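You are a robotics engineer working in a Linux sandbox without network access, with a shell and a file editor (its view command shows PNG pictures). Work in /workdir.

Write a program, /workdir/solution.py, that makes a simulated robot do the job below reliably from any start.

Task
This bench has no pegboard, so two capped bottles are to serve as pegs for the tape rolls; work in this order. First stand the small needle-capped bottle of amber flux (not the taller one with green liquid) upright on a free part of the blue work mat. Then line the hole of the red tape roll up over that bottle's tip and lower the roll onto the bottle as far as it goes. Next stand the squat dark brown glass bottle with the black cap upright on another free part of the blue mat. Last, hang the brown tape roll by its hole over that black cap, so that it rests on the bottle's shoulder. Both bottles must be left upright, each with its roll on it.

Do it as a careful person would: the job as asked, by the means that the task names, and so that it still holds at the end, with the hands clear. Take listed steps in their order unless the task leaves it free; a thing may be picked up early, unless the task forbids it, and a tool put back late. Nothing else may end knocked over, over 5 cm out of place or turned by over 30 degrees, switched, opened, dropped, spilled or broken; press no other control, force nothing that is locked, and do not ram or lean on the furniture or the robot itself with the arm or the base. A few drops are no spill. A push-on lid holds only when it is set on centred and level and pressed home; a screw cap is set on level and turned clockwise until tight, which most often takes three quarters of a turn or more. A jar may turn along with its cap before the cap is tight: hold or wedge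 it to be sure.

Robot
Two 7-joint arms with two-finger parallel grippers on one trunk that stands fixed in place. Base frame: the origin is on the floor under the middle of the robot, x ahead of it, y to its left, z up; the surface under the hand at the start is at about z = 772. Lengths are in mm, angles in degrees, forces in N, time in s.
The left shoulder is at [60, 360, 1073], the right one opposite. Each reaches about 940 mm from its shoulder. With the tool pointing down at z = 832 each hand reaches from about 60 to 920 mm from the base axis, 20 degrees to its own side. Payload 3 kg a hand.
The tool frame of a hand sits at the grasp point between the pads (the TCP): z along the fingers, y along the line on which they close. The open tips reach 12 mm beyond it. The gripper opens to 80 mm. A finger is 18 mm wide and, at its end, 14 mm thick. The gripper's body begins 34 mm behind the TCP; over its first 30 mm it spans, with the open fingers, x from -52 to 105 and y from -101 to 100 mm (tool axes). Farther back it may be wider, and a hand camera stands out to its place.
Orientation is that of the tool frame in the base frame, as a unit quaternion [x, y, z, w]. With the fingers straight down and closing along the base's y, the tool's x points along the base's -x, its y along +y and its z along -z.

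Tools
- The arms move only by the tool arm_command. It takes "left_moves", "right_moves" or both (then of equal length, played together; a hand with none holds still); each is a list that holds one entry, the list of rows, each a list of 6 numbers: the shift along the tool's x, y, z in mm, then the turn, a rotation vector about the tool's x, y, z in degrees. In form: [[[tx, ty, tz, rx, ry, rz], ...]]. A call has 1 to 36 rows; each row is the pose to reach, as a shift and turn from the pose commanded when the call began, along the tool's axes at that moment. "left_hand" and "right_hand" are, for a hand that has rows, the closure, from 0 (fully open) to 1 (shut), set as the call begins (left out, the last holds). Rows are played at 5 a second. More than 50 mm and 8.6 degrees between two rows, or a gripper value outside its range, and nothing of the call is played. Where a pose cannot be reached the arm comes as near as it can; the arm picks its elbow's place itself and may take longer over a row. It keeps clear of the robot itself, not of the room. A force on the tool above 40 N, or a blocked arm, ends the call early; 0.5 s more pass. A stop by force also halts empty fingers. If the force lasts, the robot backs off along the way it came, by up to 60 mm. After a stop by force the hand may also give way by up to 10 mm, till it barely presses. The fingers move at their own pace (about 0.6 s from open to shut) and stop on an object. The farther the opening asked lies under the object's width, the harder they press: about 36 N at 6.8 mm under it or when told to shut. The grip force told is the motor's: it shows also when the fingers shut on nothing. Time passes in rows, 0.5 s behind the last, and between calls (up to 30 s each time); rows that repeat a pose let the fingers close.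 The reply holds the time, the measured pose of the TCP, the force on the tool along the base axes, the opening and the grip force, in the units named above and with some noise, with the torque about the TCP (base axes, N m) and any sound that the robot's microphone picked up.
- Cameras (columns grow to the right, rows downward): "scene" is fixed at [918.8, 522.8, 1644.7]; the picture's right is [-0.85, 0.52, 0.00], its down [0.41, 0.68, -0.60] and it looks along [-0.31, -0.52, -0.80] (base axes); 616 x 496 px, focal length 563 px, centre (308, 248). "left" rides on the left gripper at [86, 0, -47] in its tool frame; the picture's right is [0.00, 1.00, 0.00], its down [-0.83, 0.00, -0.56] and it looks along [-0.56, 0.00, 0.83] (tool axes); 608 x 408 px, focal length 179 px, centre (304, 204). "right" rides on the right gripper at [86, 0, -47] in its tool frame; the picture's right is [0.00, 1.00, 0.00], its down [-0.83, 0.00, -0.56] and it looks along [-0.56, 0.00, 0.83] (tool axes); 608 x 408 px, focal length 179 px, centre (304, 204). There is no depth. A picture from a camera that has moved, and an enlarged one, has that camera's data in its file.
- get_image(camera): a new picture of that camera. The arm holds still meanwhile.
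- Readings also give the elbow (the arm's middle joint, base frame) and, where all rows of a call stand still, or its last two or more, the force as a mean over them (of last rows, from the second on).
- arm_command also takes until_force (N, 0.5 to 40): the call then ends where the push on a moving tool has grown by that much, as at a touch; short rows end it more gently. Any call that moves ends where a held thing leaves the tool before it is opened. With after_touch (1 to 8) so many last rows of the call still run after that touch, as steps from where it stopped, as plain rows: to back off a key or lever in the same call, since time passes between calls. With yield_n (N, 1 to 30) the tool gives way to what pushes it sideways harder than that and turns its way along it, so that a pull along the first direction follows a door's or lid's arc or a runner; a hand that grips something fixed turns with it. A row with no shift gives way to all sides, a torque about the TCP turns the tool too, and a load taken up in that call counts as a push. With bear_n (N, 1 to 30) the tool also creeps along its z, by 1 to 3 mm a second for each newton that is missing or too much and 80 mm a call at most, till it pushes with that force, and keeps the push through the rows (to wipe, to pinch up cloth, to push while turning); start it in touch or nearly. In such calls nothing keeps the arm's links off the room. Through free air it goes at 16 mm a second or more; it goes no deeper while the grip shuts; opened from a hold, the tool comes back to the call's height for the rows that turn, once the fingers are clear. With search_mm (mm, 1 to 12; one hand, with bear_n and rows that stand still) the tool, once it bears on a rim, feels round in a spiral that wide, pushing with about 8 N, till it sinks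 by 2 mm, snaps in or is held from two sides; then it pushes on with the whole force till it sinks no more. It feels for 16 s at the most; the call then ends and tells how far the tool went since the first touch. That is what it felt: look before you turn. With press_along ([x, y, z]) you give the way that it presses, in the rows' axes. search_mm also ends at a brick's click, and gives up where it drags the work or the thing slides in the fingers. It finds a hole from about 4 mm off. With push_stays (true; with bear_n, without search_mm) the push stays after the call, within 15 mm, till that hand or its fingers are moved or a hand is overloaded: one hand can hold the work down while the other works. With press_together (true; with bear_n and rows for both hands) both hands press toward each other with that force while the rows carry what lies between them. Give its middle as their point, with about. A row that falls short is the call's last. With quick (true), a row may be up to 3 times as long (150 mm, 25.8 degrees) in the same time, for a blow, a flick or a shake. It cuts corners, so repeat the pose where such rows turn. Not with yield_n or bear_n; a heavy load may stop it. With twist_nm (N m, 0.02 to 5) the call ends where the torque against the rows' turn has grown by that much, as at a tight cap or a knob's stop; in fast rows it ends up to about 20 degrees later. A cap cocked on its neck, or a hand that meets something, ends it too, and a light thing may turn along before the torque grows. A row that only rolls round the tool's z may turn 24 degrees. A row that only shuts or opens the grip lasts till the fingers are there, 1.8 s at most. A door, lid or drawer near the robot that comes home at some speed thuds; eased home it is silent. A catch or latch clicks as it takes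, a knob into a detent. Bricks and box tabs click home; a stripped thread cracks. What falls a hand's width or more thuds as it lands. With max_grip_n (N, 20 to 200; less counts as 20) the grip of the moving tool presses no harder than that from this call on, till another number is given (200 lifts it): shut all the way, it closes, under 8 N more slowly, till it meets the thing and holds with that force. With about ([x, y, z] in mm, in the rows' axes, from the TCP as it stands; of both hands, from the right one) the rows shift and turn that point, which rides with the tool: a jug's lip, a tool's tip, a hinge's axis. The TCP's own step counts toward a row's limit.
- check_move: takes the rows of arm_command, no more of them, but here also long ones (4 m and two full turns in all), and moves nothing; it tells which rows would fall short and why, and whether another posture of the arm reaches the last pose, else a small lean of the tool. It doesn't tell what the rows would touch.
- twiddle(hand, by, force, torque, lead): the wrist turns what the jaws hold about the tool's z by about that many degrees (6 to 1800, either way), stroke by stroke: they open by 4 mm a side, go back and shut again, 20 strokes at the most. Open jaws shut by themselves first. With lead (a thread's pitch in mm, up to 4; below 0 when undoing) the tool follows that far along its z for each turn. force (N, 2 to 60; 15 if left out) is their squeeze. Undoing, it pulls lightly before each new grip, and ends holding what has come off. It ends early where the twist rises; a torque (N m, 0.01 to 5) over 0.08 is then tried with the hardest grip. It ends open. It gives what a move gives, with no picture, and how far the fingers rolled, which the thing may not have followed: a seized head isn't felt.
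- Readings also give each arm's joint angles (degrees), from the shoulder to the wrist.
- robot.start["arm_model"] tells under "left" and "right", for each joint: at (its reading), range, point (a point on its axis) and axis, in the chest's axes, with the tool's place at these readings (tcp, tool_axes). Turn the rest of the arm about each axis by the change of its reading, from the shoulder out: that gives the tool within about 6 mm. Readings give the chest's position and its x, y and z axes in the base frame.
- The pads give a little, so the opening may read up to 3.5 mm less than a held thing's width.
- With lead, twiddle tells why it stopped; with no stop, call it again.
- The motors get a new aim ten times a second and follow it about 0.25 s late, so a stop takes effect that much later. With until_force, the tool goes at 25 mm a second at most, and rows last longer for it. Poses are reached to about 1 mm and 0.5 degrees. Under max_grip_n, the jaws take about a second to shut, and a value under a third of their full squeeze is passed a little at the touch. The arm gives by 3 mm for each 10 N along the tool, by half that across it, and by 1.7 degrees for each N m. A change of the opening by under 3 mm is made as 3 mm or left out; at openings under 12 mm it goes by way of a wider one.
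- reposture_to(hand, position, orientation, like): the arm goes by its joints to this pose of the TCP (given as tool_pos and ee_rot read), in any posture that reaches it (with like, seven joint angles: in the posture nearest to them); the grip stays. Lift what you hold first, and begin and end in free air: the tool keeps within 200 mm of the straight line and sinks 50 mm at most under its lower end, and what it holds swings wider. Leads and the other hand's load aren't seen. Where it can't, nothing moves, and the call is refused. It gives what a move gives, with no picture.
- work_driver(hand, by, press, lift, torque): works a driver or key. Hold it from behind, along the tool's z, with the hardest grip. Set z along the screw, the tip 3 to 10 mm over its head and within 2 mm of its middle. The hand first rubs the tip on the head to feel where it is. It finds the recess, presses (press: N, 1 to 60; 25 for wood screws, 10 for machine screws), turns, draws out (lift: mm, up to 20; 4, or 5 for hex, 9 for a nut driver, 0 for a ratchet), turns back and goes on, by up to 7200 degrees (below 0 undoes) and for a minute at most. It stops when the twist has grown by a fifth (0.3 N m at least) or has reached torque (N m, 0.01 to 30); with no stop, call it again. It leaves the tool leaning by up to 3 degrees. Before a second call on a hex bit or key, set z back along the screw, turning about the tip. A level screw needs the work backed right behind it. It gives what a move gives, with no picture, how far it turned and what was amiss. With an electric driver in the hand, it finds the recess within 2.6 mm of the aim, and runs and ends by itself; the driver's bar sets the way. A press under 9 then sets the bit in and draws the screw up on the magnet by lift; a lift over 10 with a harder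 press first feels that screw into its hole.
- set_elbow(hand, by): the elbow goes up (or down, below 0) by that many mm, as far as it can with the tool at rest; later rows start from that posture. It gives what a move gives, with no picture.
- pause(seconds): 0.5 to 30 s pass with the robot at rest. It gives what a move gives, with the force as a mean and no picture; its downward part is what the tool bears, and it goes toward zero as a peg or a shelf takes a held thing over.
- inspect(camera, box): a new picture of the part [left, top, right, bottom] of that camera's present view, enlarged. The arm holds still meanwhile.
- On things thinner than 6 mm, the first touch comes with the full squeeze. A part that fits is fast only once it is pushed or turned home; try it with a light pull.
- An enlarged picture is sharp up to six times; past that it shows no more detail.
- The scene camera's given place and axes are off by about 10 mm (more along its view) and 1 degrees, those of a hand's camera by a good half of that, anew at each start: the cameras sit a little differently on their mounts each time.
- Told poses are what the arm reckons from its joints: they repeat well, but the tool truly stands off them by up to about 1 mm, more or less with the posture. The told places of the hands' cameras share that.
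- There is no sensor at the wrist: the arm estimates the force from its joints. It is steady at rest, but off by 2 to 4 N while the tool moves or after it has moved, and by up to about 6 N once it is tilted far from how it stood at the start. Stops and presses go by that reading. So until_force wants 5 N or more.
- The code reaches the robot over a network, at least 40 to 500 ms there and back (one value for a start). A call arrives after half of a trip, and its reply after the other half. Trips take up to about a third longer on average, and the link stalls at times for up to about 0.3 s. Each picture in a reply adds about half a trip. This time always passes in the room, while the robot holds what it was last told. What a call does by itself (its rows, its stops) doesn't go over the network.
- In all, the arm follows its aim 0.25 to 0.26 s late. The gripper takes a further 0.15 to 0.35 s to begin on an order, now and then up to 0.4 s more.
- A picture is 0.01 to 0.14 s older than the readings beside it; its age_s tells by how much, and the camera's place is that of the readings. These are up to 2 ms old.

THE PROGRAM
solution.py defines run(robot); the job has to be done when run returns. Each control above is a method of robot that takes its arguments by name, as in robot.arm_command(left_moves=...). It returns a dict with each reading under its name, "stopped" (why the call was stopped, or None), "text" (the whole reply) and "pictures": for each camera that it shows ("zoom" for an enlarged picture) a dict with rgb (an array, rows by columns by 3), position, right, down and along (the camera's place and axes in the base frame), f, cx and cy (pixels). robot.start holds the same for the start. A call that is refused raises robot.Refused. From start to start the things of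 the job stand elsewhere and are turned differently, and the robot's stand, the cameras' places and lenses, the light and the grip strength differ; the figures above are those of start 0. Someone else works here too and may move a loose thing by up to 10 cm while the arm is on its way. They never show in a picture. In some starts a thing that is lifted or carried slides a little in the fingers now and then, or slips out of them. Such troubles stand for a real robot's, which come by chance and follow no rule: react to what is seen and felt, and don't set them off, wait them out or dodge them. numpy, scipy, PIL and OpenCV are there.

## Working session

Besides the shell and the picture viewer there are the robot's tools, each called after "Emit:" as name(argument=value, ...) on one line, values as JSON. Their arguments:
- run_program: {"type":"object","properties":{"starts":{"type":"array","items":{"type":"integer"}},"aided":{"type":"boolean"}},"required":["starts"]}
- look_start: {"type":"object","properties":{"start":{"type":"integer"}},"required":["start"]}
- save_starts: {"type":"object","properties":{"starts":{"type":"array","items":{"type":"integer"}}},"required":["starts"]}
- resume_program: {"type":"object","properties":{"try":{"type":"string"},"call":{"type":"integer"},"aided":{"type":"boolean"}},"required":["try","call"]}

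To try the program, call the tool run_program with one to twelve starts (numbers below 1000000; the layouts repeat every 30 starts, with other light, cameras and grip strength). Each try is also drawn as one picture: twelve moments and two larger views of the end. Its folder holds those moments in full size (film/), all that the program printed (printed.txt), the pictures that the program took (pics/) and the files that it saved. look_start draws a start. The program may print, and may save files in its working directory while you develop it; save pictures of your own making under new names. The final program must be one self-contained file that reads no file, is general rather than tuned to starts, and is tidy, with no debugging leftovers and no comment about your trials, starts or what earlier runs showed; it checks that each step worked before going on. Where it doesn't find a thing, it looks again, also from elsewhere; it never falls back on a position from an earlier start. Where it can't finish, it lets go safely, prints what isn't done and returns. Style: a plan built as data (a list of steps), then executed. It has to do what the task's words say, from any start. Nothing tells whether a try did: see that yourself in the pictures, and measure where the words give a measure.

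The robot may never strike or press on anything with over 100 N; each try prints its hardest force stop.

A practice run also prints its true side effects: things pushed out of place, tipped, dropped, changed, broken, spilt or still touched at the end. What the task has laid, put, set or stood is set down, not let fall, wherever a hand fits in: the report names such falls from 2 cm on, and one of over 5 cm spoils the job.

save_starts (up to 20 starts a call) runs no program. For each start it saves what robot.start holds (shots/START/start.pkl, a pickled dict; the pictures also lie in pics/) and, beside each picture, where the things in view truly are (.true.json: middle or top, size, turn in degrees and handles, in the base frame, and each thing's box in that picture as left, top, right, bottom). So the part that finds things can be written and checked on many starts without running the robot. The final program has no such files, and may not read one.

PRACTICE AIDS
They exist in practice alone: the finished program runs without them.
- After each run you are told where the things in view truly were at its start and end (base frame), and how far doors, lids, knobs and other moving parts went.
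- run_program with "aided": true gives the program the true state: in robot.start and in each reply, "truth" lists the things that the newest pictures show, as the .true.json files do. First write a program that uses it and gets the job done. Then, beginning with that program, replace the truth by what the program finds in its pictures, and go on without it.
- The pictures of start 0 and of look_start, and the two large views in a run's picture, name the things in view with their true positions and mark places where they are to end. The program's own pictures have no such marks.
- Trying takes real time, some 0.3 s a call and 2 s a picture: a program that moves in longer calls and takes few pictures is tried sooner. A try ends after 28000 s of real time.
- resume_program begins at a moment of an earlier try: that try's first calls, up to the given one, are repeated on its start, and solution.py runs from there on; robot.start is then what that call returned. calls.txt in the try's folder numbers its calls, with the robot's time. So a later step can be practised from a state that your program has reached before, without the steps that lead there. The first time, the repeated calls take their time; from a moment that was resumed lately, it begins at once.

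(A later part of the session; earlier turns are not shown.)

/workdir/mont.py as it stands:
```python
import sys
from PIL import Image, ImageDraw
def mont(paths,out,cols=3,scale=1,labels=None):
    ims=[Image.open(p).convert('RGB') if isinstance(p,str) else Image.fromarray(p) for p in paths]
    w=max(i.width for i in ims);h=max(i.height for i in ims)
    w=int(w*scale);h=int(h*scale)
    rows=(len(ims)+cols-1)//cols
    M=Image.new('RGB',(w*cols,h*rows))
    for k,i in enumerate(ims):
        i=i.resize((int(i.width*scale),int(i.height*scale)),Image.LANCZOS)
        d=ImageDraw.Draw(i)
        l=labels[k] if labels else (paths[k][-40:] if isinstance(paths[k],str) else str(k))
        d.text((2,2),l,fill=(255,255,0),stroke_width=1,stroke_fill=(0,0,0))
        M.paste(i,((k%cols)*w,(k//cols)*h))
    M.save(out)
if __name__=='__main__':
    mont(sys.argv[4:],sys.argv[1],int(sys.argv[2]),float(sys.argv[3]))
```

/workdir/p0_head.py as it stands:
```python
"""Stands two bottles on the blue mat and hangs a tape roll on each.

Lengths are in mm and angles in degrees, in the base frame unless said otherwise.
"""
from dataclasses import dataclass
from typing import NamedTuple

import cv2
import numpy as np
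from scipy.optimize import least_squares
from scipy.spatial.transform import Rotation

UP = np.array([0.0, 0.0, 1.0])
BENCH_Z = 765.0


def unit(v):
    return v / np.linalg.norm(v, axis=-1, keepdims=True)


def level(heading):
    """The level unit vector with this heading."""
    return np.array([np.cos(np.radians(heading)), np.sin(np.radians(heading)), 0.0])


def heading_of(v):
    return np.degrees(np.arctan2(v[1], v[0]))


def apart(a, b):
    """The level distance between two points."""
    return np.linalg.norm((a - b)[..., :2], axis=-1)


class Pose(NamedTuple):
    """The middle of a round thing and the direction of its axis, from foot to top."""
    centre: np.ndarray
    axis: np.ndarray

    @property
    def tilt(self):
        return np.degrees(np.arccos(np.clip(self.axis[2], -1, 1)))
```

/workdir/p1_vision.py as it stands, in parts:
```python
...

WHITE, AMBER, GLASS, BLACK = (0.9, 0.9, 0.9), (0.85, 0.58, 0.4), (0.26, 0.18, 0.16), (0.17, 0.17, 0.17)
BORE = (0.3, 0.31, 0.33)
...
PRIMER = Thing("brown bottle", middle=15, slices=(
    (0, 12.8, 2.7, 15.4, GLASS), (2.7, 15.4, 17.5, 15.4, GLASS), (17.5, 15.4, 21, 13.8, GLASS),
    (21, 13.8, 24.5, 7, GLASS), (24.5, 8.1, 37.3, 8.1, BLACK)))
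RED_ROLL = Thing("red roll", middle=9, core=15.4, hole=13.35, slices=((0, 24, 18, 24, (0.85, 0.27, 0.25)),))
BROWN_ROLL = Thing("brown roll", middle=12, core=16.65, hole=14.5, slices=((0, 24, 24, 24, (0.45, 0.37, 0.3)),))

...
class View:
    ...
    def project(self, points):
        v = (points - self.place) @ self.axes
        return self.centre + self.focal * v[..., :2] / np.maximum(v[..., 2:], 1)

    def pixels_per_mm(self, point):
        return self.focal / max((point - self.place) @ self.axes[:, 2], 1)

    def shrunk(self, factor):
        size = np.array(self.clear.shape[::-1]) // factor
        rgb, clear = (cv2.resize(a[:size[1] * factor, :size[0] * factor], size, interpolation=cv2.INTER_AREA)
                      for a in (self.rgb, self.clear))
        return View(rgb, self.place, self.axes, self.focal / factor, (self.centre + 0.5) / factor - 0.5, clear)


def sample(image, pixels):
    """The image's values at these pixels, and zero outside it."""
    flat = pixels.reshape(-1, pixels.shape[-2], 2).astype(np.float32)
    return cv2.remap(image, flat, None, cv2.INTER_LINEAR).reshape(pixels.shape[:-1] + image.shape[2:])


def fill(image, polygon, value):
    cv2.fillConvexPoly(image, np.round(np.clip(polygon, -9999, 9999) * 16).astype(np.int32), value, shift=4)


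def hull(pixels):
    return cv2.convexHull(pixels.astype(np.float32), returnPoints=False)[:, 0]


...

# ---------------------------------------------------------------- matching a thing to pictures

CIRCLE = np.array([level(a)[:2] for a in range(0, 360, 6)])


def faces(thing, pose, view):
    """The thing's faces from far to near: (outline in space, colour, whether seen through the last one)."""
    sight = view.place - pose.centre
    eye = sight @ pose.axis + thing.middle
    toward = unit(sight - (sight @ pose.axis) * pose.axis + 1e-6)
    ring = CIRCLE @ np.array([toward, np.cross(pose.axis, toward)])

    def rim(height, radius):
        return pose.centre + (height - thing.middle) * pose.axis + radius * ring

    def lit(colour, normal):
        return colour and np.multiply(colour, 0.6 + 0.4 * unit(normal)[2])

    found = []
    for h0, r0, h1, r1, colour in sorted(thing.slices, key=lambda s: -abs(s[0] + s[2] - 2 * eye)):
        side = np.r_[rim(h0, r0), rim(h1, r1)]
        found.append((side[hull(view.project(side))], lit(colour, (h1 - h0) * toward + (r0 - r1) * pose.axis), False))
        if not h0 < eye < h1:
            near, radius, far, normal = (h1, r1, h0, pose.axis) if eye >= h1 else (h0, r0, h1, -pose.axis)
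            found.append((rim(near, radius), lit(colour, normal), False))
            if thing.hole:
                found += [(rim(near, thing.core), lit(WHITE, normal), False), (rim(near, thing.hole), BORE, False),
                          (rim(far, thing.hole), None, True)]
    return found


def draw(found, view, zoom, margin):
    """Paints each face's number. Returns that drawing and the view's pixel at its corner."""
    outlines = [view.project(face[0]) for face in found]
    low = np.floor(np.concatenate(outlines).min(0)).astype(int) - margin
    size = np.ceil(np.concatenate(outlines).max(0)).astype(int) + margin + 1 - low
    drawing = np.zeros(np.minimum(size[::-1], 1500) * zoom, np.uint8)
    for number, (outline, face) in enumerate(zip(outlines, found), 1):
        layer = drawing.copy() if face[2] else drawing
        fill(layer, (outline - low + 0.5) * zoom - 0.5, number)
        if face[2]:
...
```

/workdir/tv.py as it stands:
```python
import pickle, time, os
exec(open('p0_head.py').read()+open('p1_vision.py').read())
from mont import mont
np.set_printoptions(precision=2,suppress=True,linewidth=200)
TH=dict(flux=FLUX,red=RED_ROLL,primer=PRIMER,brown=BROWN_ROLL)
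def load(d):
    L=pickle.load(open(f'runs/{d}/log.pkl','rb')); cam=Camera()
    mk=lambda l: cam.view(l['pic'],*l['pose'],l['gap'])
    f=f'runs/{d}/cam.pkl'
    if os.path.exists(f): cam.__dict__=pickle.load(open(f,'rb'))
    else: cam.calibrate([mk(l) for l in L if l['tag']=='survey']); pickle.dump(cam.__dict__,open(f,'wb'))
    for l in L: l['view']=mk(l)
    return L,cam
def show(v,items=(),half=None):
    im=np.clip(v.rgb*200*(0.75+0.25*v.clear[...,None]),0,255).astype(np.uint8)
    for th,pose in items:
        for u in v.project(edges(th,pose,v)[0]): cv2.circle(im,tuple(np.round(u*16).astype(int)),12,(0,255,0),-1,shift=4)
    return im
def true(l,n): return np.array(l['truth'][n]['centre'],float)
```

View /workdir/v/a.png

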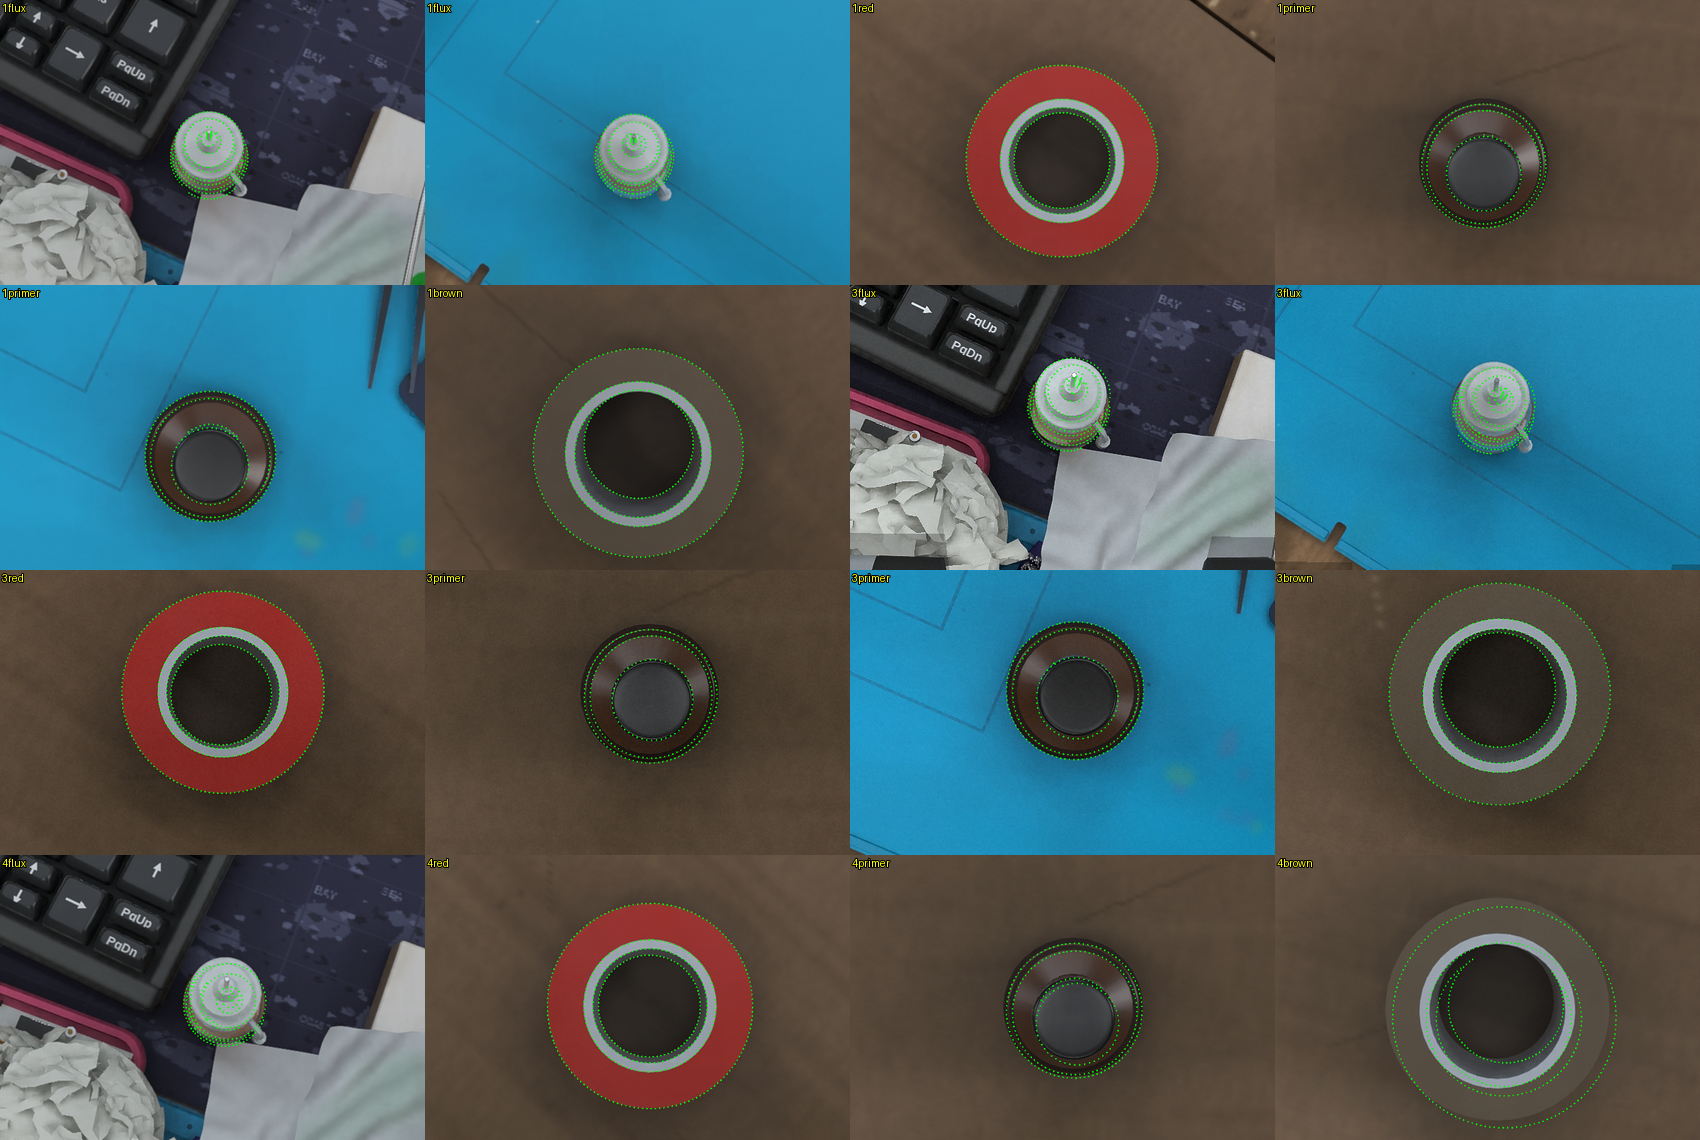

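```bash
cd /workdir && python3 - <<'E'
s=open('p1_vision.py').read()
a=s.index('# ---------------------------------------------------------------- matching')
s=s[:a]+'''# ---------------------------------------------------------------- matching a thing to pictures

CIRCLE = np.array([level(a)[:2] for a in range(0, 360, 6)])
QUARTER_TURN = np.array([[0, -1], [1, 0]])


class Face(NamedTuple):
    outline: np.ndarray
    colour: tuple
    light: float
    seen_through_last: bool = False


def faces(thing, pose, view):
    """The thing's faces from far to near, as convex outlines in space."""
    sight = view.place - pose.centre
    eye = sight @ pose.axis + thing.middle
    toward = unit(sight - (sight @ pose.axis) * pose.axis + 1e-6)
    ring = CIRCLE @ np.array([toward, np.cross(pose.axis, toward)])

    def rim(height, radius):
        return pose.centre + (height - thing.middle) * pose.axis + radius * ring

    found = []
    for h0, r0, h1, r1, colour in sorted(thing.slices, key=lambda s: -abs(s[0] + s[2] - 2 * eye)):
        side = np.r_[rim(h0, r0), rim(h1, r1)]
        light = 0.65 + 0.35 * unit((h1 - h0) * toward + (r0 - r1) * pose.axis)[2]
        found.append(Face(side[hull(view.project(side))], colour, light))
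        if not h0 < eye < h1:
            near, radius, far, sign = (h1, r1, h0, 1) if eye >= h1 else (h0, r0, h1, -1)
            light = 0.65 + 0.35 * sign * pose.axis[2]
            found.append(Face(rim(near, radius), colour, light))
            if thing.hole:
                found += [Face(rim(near, thing.core), CORE, light), Face(rim(near, thing.hole), BORE, 1),
                          Face(rim(far, thing.hole), None, 1, True)]
    return found


def draw(found, view, zoom, margin):
    """Paints each face's number. Returns that drawing and the view's pixel at its corner."""
    outlines = [view.project(face.outline) for face in found]
    low = np.floor(np.concatenate(outlines).min(0)).astype(int) - margin
    size = np.ceil(np.concatenate(outlines).max(0)).astype(int) + margin + 1 - low
    drawing = np.zeros(np.minimum(size[::-1], 1500) * zoom, np.uint8)
    for number, (outline, face) in enumerate(zip(outlines, found), 1):
        layer = drawing.copy() if face.seen_through_last else drawing
        fill(layer, (outline - low + 0.5) * zoom - 0.5, number)
        if face.seen_through_last:
            drawing = np.where(drawing == number - 1, layer, drawing)
    return drawing, low


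def likeness(thing, pose, view, offsets):
    """How much of the picture's variation the thing explains (0 to 1) at each offset from the pose.

    Its colours may differ somewhat from the expected ones, and its surroundings may have any one colour.
    """
    score = np.zeros(len(offsets))
    scale, spots = view.pixels_per_mm(pose.centre), view.project(pose.centre + offsets)
    shown = sample(view.clear, spots) > 0.5
    if scale > view.focal / 45 or not shown.any():
        return score
    found = faces(thing, pose, view)
    border = max(2, round(3 * scale))
    drawing, low = draw(found, view, 3, border)
    colours = list({face.colour for face in found} - {None})
    shares = [[1] + [0] * len(colours) + [0]]
    shares += [[0] + [face.light * (face.colour == c) for c in colours] + [face.colour is None] for face in found]
    shares = cv2.resize(np.float32(shares)[drawing], None, fx=1 / 3, fy=1 / 3, interpolation=cv2.INTER_AREA)
    disc = cv2.getStructuringElement(cv2.MORPH_ELLIPSE, (2 * border + 1,) * 2)
    used = (cv2.dilate(1 - shares[..., 0], disc) > 0.5) & (shares[..., -1] < 0.2)
    shares = cv2.GaussianBlur(shares, (3, 3), 0.6)[used][:, :-1]

    pixels = (spots[shown] + low - view.project(pose.centre)).astype(np.float32)[:, None]
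    pixels = pixels + np.argwhere(used)[:, ::-1].astype(np.float32)
    clear, rgb = sample(view.clear, pixels), sample(view.rgb, pixels)
    count = clear.sum(1) + 1e-3

    def unexplained(values, basis, stiffness):
        weighted = values * clear[..., None]
        gram = (clear @ (basis[:, :, None] * basis[:, None]).reshape(len(basis), -1)).reshape(-1, *stiffness.shape)
        pull = basis.T @ weighted
        return np.einsum("snc,snc->s", weighted, values) - (pull * np.linalg.solve(gram + stiffness, pull)).sum((1, 2))

    stiffness = np.diag(np.r_[0, 0.3 * (shares[:, 1:] ** 2).sum(0)] + 1e-3)
    rest = unexplained(rgb - shares[:, 1:] @ np.float32(colours), shares, stiffness)
    variation = unexplained(rgb, np.ones((len(shares), 1), np.float32), np.full((1, 1), 1e-3))
    score[shown] = np.maximum(1 - rest / variation.clip(1e-6), 0) * np.minimum(1, (count / len(shares) / 0.8) ** 2)
    return score


def scan(thing, view, guesses, offsets):
    """For each guessed pose, the offset at which the view is most like it: (likeness, pose), best first."""
    view = view.shrunk(max(1, round(view.pixels_per_mm(guesses[len(guesses) // 2].centre))))
    scores = [likeness(thing, guess, view, offsets) for guess in guesses]
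    return sorted(((score.max(), Pose(guess.centre + offsets[score.argmax()], guess.axis))
                   for score, guess in zip(scores, guesses)), key=lambda entry: -entry[0])


def grid(reach, step):
    """Level offsets that fill a square."""
    line = np.arange(-(reach // step), reach // step + 1) * step
    return np.array([(x, y, 0.0) for x in line for y in line])


def edges(thing, pose, view):
    """Points on the thing's plain edges, their normals in the picture and the colours on both sides (or NaN)."""
    found = faces(thing, pose, view)
    width = max(2.5, 0.7 * view.pixels_per_mm(pose.centre))
    drawing, low = draw(found, view, 1, int(width) + 2)
    shades = np.array([(np.nan,) * 3] + [np.multiply(f.colour or (np.nan,) * 3, f.light) for f in found])
    result = []
    for number, face in enumerate(found, 1):
        closed = np.r_[face.outline, face.outline[:1]]
        way = np.r_[0, np.cumsum(np.linalg.norm(np.diff(closed, axis=0), axis=1))]
        points, ahead = (np.array([np.interp(np.arange(0, way[-1]) + d, way, c, period=way[-1]) for c in closed.T]).T
                         for d in (0, 0.2))
        pixels = view.project(points)
        normals = unit((view.project(ahead) - pixels) @ QUARTER_TURN + 1e-9)
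        normals *= np.sign(((pixels - pixels.mean(0)) * normals).sum(1))[:, None]
        deep, inner, outer, beyond = (
            drawing[tuple(np.clip(np.round(pixels + d * normals - low)[:, ::-1], 0, np.array(drawing.shape) - 1)
                          .astype(int).T)] for d in (-width, -1.5, 1.5, width))
        alike = np.abs(shades - shades[number]).max(1) < 0.3 * shades[number].max()
        plain = (inner == number) & (outer < number) & ((deep == number) | alike[deep])
        plain &= ~(np.abs(shades[beyond] / shades[number] - 1).max(1) < 0.15)
        result.append((points[plain], normals[plain], np.stack([shades[inner], shades[beyond]], 1)[plain]))
    return [np.concatenate(part) for part in zip(*result)]


def edge_offsets(view, pixels, normals, sides, reach):
    """How far along each normal the picture's nearest edge of that kind lies, and its strength (0 to 1)."""
    steps, pitch = np.linspace(-reach - 3, reach + 3, 41, retstep=True)
    line = pixels[:, None] + steps[:, None] * normals[:, None]
    profile = sum(sample(view.rgb, line + d * (normals @ QUARTER_TURN)[:, None]) for d in (-1.5, 0, 1.5)) / 3
    sides = np.where(np.isnan(sides), np.stack([profile[:, :4].mean(1), profile[:, -4:].mean(1)], 1), sides)
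    change = unit(np.diff(np.sqrt(sides + 0.02), axis=1) + 1e-6)
    slope = (np.gradient(np.sqrt(profile + 0.02), pitch, axis=1) * change).sum(2)
    slope = np.maximum(cv2.GaussianBlur(slope, (0, 1), 1 / pitch), 0)
    peaks = (slope[:, 1:-1] > slope[:, :-2]) & (slope[:, 1:-1] >= slope[:, 2:])
    best = (peaks * slope[:, 1:-1] * np.exp(-(steps[1:-1] / reach) ** 2)).argmax(1) + 1
    before, top, after = (slope[np.arange(len(best)), best + d] for d in (-1, 0, 1))
    offset = steps[best] + pitch * np.clip((after - before) / (4 * top - 2 * (before + after) + 1e-9), -1, 1)
    return offset, peaks.any(1) * sample(view.clear, line).min(1) * top ** 2 / (top ** 2 + 0.012 ** 2)


def refine(thing, pose, views, expected, spread, frame=np.eye(3)):
    """Moves the pose till the thing's edges lie on the pictures' edges. Returns it and the share that do.

    spread: by how much shift and turn along the frame's axes may differ from the expected pose.
    """
    prior = np.kron(np.eye(2), frame.T) / np.r_[spread[:3], np.radians(spread[3:])][:, None]
    for reach in (2.5, 2.5, 1.5, 1.5, 1, 1, 0.6, 0.6, 0.4, 0.4):
        rows, weights, hits = [prior], [np.ones(6)], []
        misses = [prior @ np.r_[expected.centre - pose.centre, np.cross(pose.axis, expected.axis)]]
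        for view in views:
            scale = view.pixels_per_mm(pose.centre)
            points, normals, sides = edges(thing, pose, view)
            pixels = view.project(points)
            shown = sample(view.clear, pixels) > 0.99 if len(points) else []
            if np.sum(shown) < 20:
                return pose, 0.0
            points, normals, sides, pixels = points[shown], normals[shown], sides[shown], pixels[shown]
            offset, strength = edge_offsets(view, pixels, normals, sides, max(reach * scale, 1.5))
            slopes = np.array([((view.project(points + e / 100) - pixels) * normals).sum(1) * 100 for e in np.eye(3)]).T
            rows.append(np.c_[slopes, np.cross(points - pose.centre, slopes)] / scale)
            misses.append(offset / scale)
            weights.append(strength / (1 + (2.5 * offset / scale / reach) ** 2) / 0.5 ** 2)
            hits.append(strength * (np.abs(offset) < max(0.4 * scale, 1)))
        rows, misses, weights = map(np.concatenate, (rows, misses, weights))
        step = np.linalg.solve(rows.T * weights @ rows, rows.T * weights @ misses)
        pose = Pose(pose.centre + step[:3], Rotation.from_rotvec(step[3:]).apply(pose.axis))
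    return pose, min(h.mean() for h in hits)


'''
a=s.index('WHITE, AMBER'); b=s.index('FLUX = ')
s=s[:a]+'''WHITE, AMBER, CORE, BORE = (0.92, 0.95, 0.97), (0.78, 0.56, 0.42), (0.8, 0.84, 0.88), (0.33, 0.34, 0.35)
GLASS, GLOSS, BLACK = (0.24, 0.19, 0.17), (0.33, 0.25, 0.21), (0.21, 0.21, 0.22)
'''+s[b:]
s=s.replace('(21, 13.8, 24.5, 7, GLASS)','(21, 13.8, 24.5, 7, GLOSS)').replace('(0.85, 0.27, 0.25)','(0.77, 0.25, 0.23)').replace('(0.45, 0.37, 0.3)','(0.43, 0.37, 0.31)')
open('p1_vision.py','w').write(s)
E
cat > tv1.py <<'E'
from tv import *
ims=[];lab=[]
for n,th in TH.items():
  for tag in (' far z',' hover z',' done z'):
    if tag==' done z' and n in('red','brown'): continue
    R=[]
    for s in range(1,9):
        L,cam=load(f'007_start{s}')
        S=[l for l in L if l['tag']==n+tag]
        if not S: continue
        l=S[-1]; v=l['view']; T=true(l,n); g=Pose(T+[3,-4,2],UP); t=time.time()
        sc,p=scan(th,v,[g],grid(10,1))[0]; t1=time.time()-t
        p,sup=refine(th,p,[v],g,(50,50,6,1,1,1))
        R.append(np.r_[p.centre-T,p.tilt,sc,sup])
        if s in(3,4) and tag!=' done z' or (s in (1,3)and tag==' done z'): ims.append(show(v,[(th,p)])); lab.append(f'{s}{n}')
    R=np.array(R); print(n,tag,round(t1,2),'xy',np.abs(R[:,:2]).max(0),'z',R[:,2].round(1),'tilt',R[:,3].max().round(1),'like',R[:,4],'sup',R[:,5])
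mont(ims,'v/a.png',4,0.7,lab)
E
python3 tv1.py
```

```text
flux  far z 0.01 xy [2.   2.27] z [-2.6 -2.5 -2.6 -1.2 -4.1 -2.  -2.9 -3.8] tilt 0.6 like [0.78 0.81 0.82 0.82 0.82 0.82 0.8  0.79] sup [0.73 0.77 0.8  0.74 0.75 0.77 0.76 0.77]
flux  hover z 0.01 xy [0.89 1.79] z [-1.2 -0.8 -1.2  1.  -2.2  0.6 -0.6 -1.2] tilt 0.9 like [0.8  0.8  0.85 0.83 0.81 0.85 0.82 0.82] sup [0.82 0.84 0.87 0.77 0.84 0.81 0.79 0.73]
flux  done z 0.01 xy [1.49 2.86] z [-1.4 -1.5 -1.5 -0.4 -3.4 -1.7 -1.9 -2.7] tilt 0.6 like [0.78 0.79 0.75 0.79 0.77 0.81 0.81 0.78] sup [0.74 0.75 0.79 0.71 0.77 0.8  0.77 0.8 ]
red  far z 0.03 xy [1.69 3.19] z [ 0.9  1.   1.4  2.2 -0.1  2.7  1.2  0.1] tilt 0.5 like [0.93 0.93 0.94 0.85 0.93 0.93 0.93 0.89] sup [0.94 0.96 0.97 0.95 0.96 0.96 0.96 0.97]
red  hover z 0.03 xy [1.87 2.46] z [ 0.4  1.1  1.2  2.1 -0.1  2.3  0.6 -0.4] tilt 0.2 like [0.92 0.92 0.87 0.91 0.89 0.96 0.93 0.84] sup [0.98 0.98 0.99 0.98 0.99 0.98 0.98 0.98]
primer  far z 0.02 xy [2.01 3.2 ] z [-1.  -0.7  1.2  1.6  0.2  2.5 -1.4 -1.2] tilt 0.3 like [0.19 0.2  0.44 0.31 0.33 0.34 0.27 0.28] sup [0.61 0.57 0.61 0.61 0.61 0.61 0.54 0.61]
primer  hover z 0.01 xy [7.35 2.59] z [-5.4  0.8  1.  -4.6 -5.3 -4.3 -5.7 -0.9] tilt 1.7 like [0.05 0.06 0.25 0.14 0.16 0.07 0.14 0.13] sup [0.72 0.71 0.77 0.73 0.63 0.74 0.17 0.62]
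primer  done z 0.02 xy [1.21 2.12] z [-0.7  0.4  0.7  0.9  0.4 -0.3] tilt 0.7 like [0.83 0.85 0.9  0.86 0.87 0.83] sup [0.62 0.62 0.65 0.62 0.78 0.62]
brown  far z 0.02 xy [1.71 3.43] z [-2.  -1.1 -1.  -0.5 -2.6 -1.4] tilt 0.3 like [0.84 0.75 0.85 0.85 0.8  0.88] sup [0.93 0.76 0.96 0.93 0.97 0.95]
brown  hover z 0.03 xy [1.46 2.58] z [-1.5 -0.3 -0.5  0.1 -1.5 -0.6] tilt 0.3 like [0.79 0.73 0.78 0.83 0.79 0.81] sup [0.95 0.68 0.98 0.95 0.98 0.96]
```

View /workdir/v/a.png

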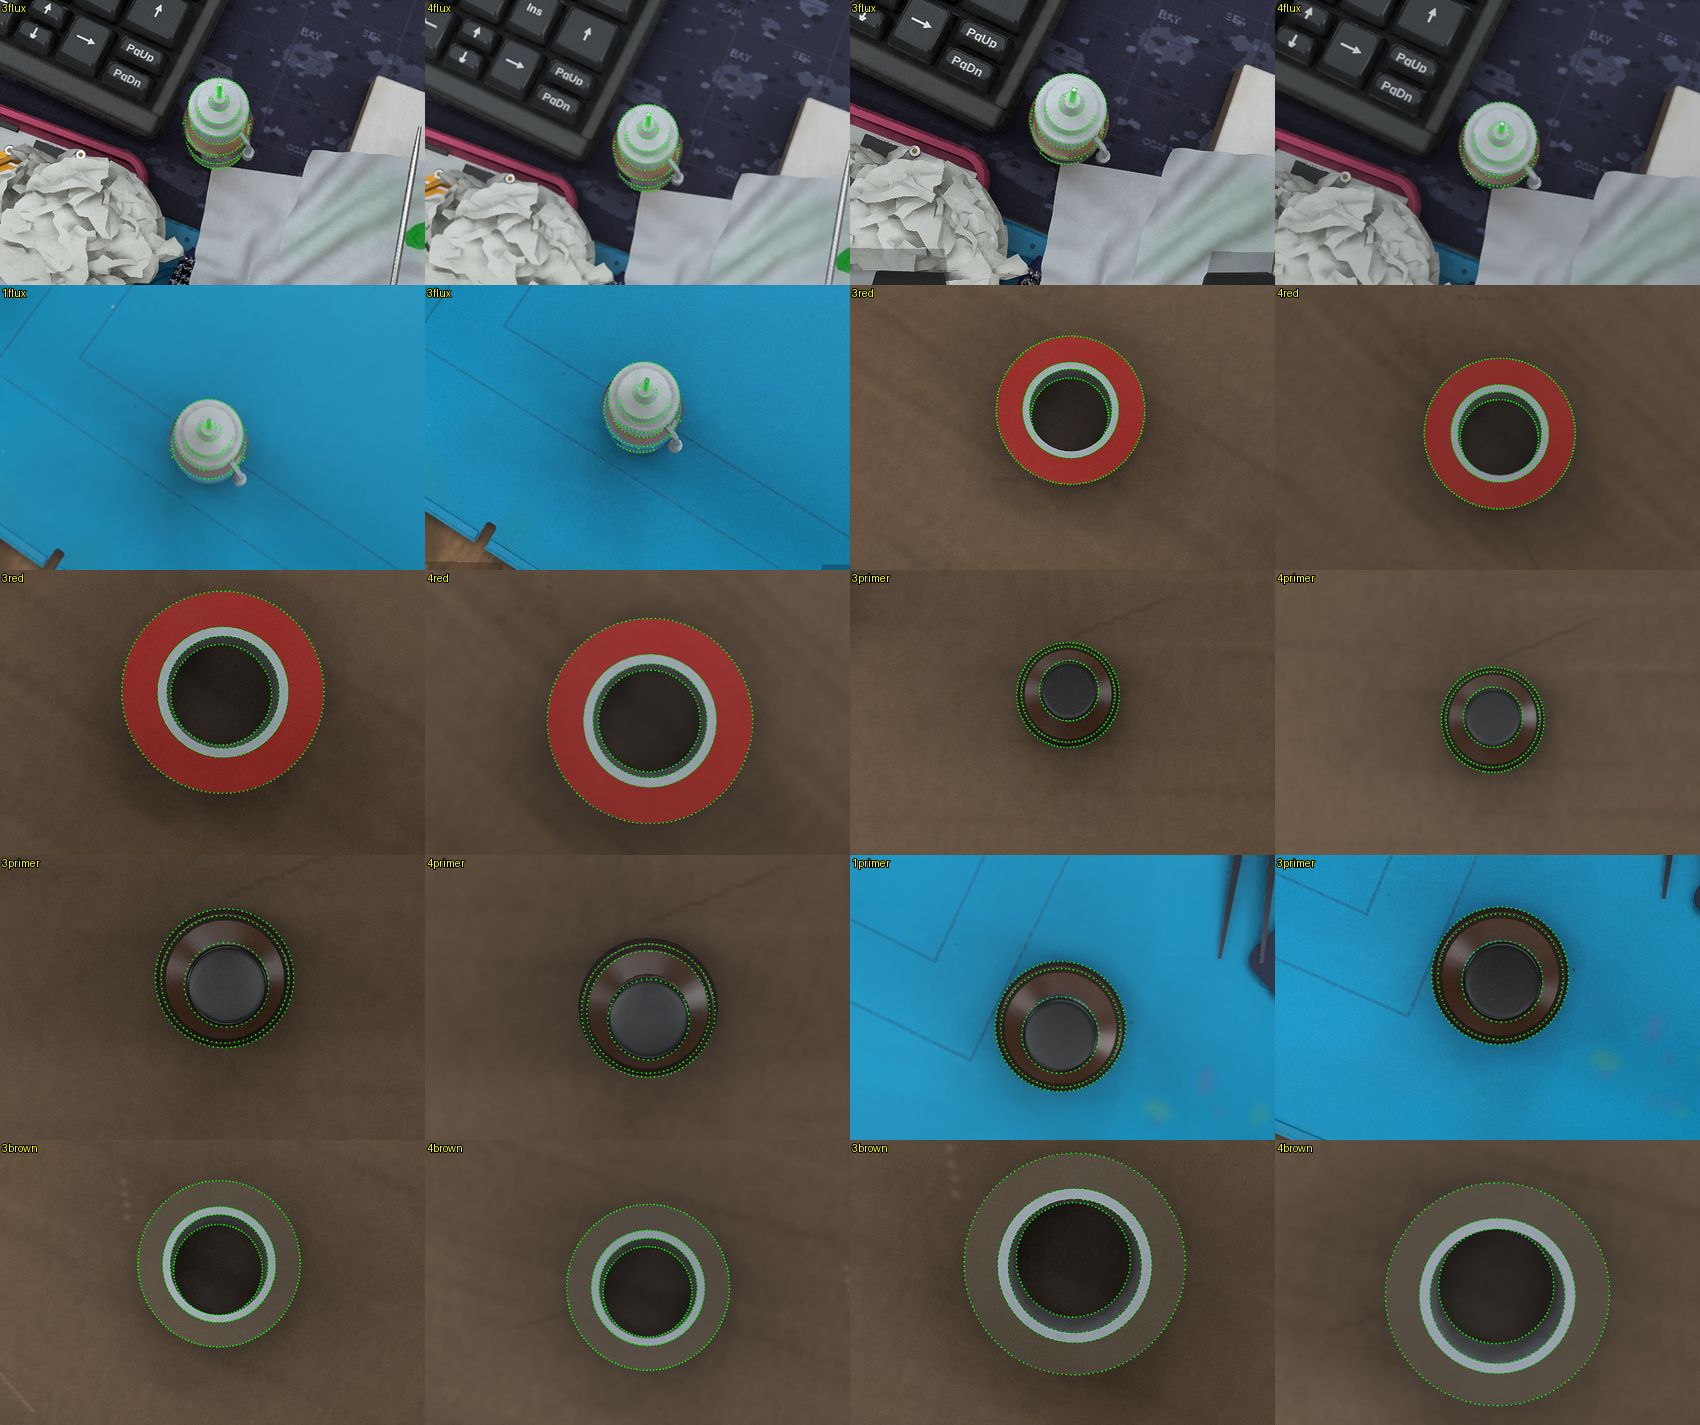

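```bash
cd /workdir && cat > tv2.py <<'E'
from tv import *
ims=[]
for s,tag in ((3,'primer done z'),(1,'primer done z'),(3,'primer far z'),(4,'primer hover z'),(5,'primer held'),(5,'primer carried'),(5,'brown peg'),(5,'brown over'),(5,'flux carried'),(5,'red peg'),(5,'red entered'),(5,'brown done z')):
    L,cam=load(f'007_start{s}')
    l=[l for l in L if l['tag']==tag][-1]; v=l['view']; ims.append(show(v))
    if 'done z' in tag and 'primer' in tag or tag=='primer far z':
        T=true(l,'primer'); g=Pose(T,UP); sc,p=scan(PRIMER,v,[g],grid(10,1))[0]; p,sup=refine(PRIMER,p,[v],g,(50,50,.5,.1,.1,.1))
        for h,rs in ((20,np.arange(10,19,.5)),(37,np.arange(5,10,.5))):
            print(s,tag,h,' '.join(f"{r}:{np.median(sample(v.rgb,v.project(p.centre+(h-15)*UP+r*np.c_[CIRCLE,0*CIRCLE[:,0]])),0)[0]:.2f}" for r in rs))
mont(ims,'v/a.png',3,0.95)
E
python3 tv2.py
```

```text
3 primer done z 20 10.0:0.33 10.5:0.34 11.0:0.34 11.5:0.34 12.0:0.34 12.5:0.34 13.0:0.24 13.5:0.20 14.0:0.26 14.5:0.18 15.0:0.12 15.5:0.17 16.0:0.14 16.5:0.14 17.0:0.14 17.5:0.15 18.0:0.14 18.5:0.14
3 primer done z 37 5.0:0.22 5.5:0.22 6.0:0.23 6.5:0.23 7.0:0.23 7.5:0.21 8.0:0.27 8.5:0.32 9.0:0.33 9.5:0.33
1 primer done z 20 10.0:0.38 10.5:0.38 11.0:0.38 11.5:0.38 12.0:0.38 12.5:0.39 13.0:0.27 13.5:0.22 14.0:0.32 14.5:0.21 15.0:0.18 15.5:0.19 16.0:0.16 16.5:0.16 17.0:0.16 17.5:0.16 18.0:0.16 18.5:0.17
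1 primer done z 37 5.0:0.31 5.5:0.31 6.0:0.31 6.5:0.32 7.0:0.29 7.5:0.23 8.0:0.28 8.5:0.32 9.0:0.35 9.5:0.36
3 primer far z 20 10.0:0.33 10.5:0.32 11.0:0.33 11.5:0.34 12.0:0.33 12.5:0.34 13.0:0.27 13.5:0.19 14.0:0.26 14.5:0.19 15.0:0.18 15.5:0.32 16.0:0.33 16.5:0.34 17.0:0.35 17.5:0.36 18.0:0.37 18.5:0.37
3 primer far z 37 5.0:0.23 5.5:0.23 6.0:0.24 6.5:0.24 7.0:0.25 7.5:0.21 8.0:0.26 8.5:0.33 9.0:0.33 9.5:0.34
```

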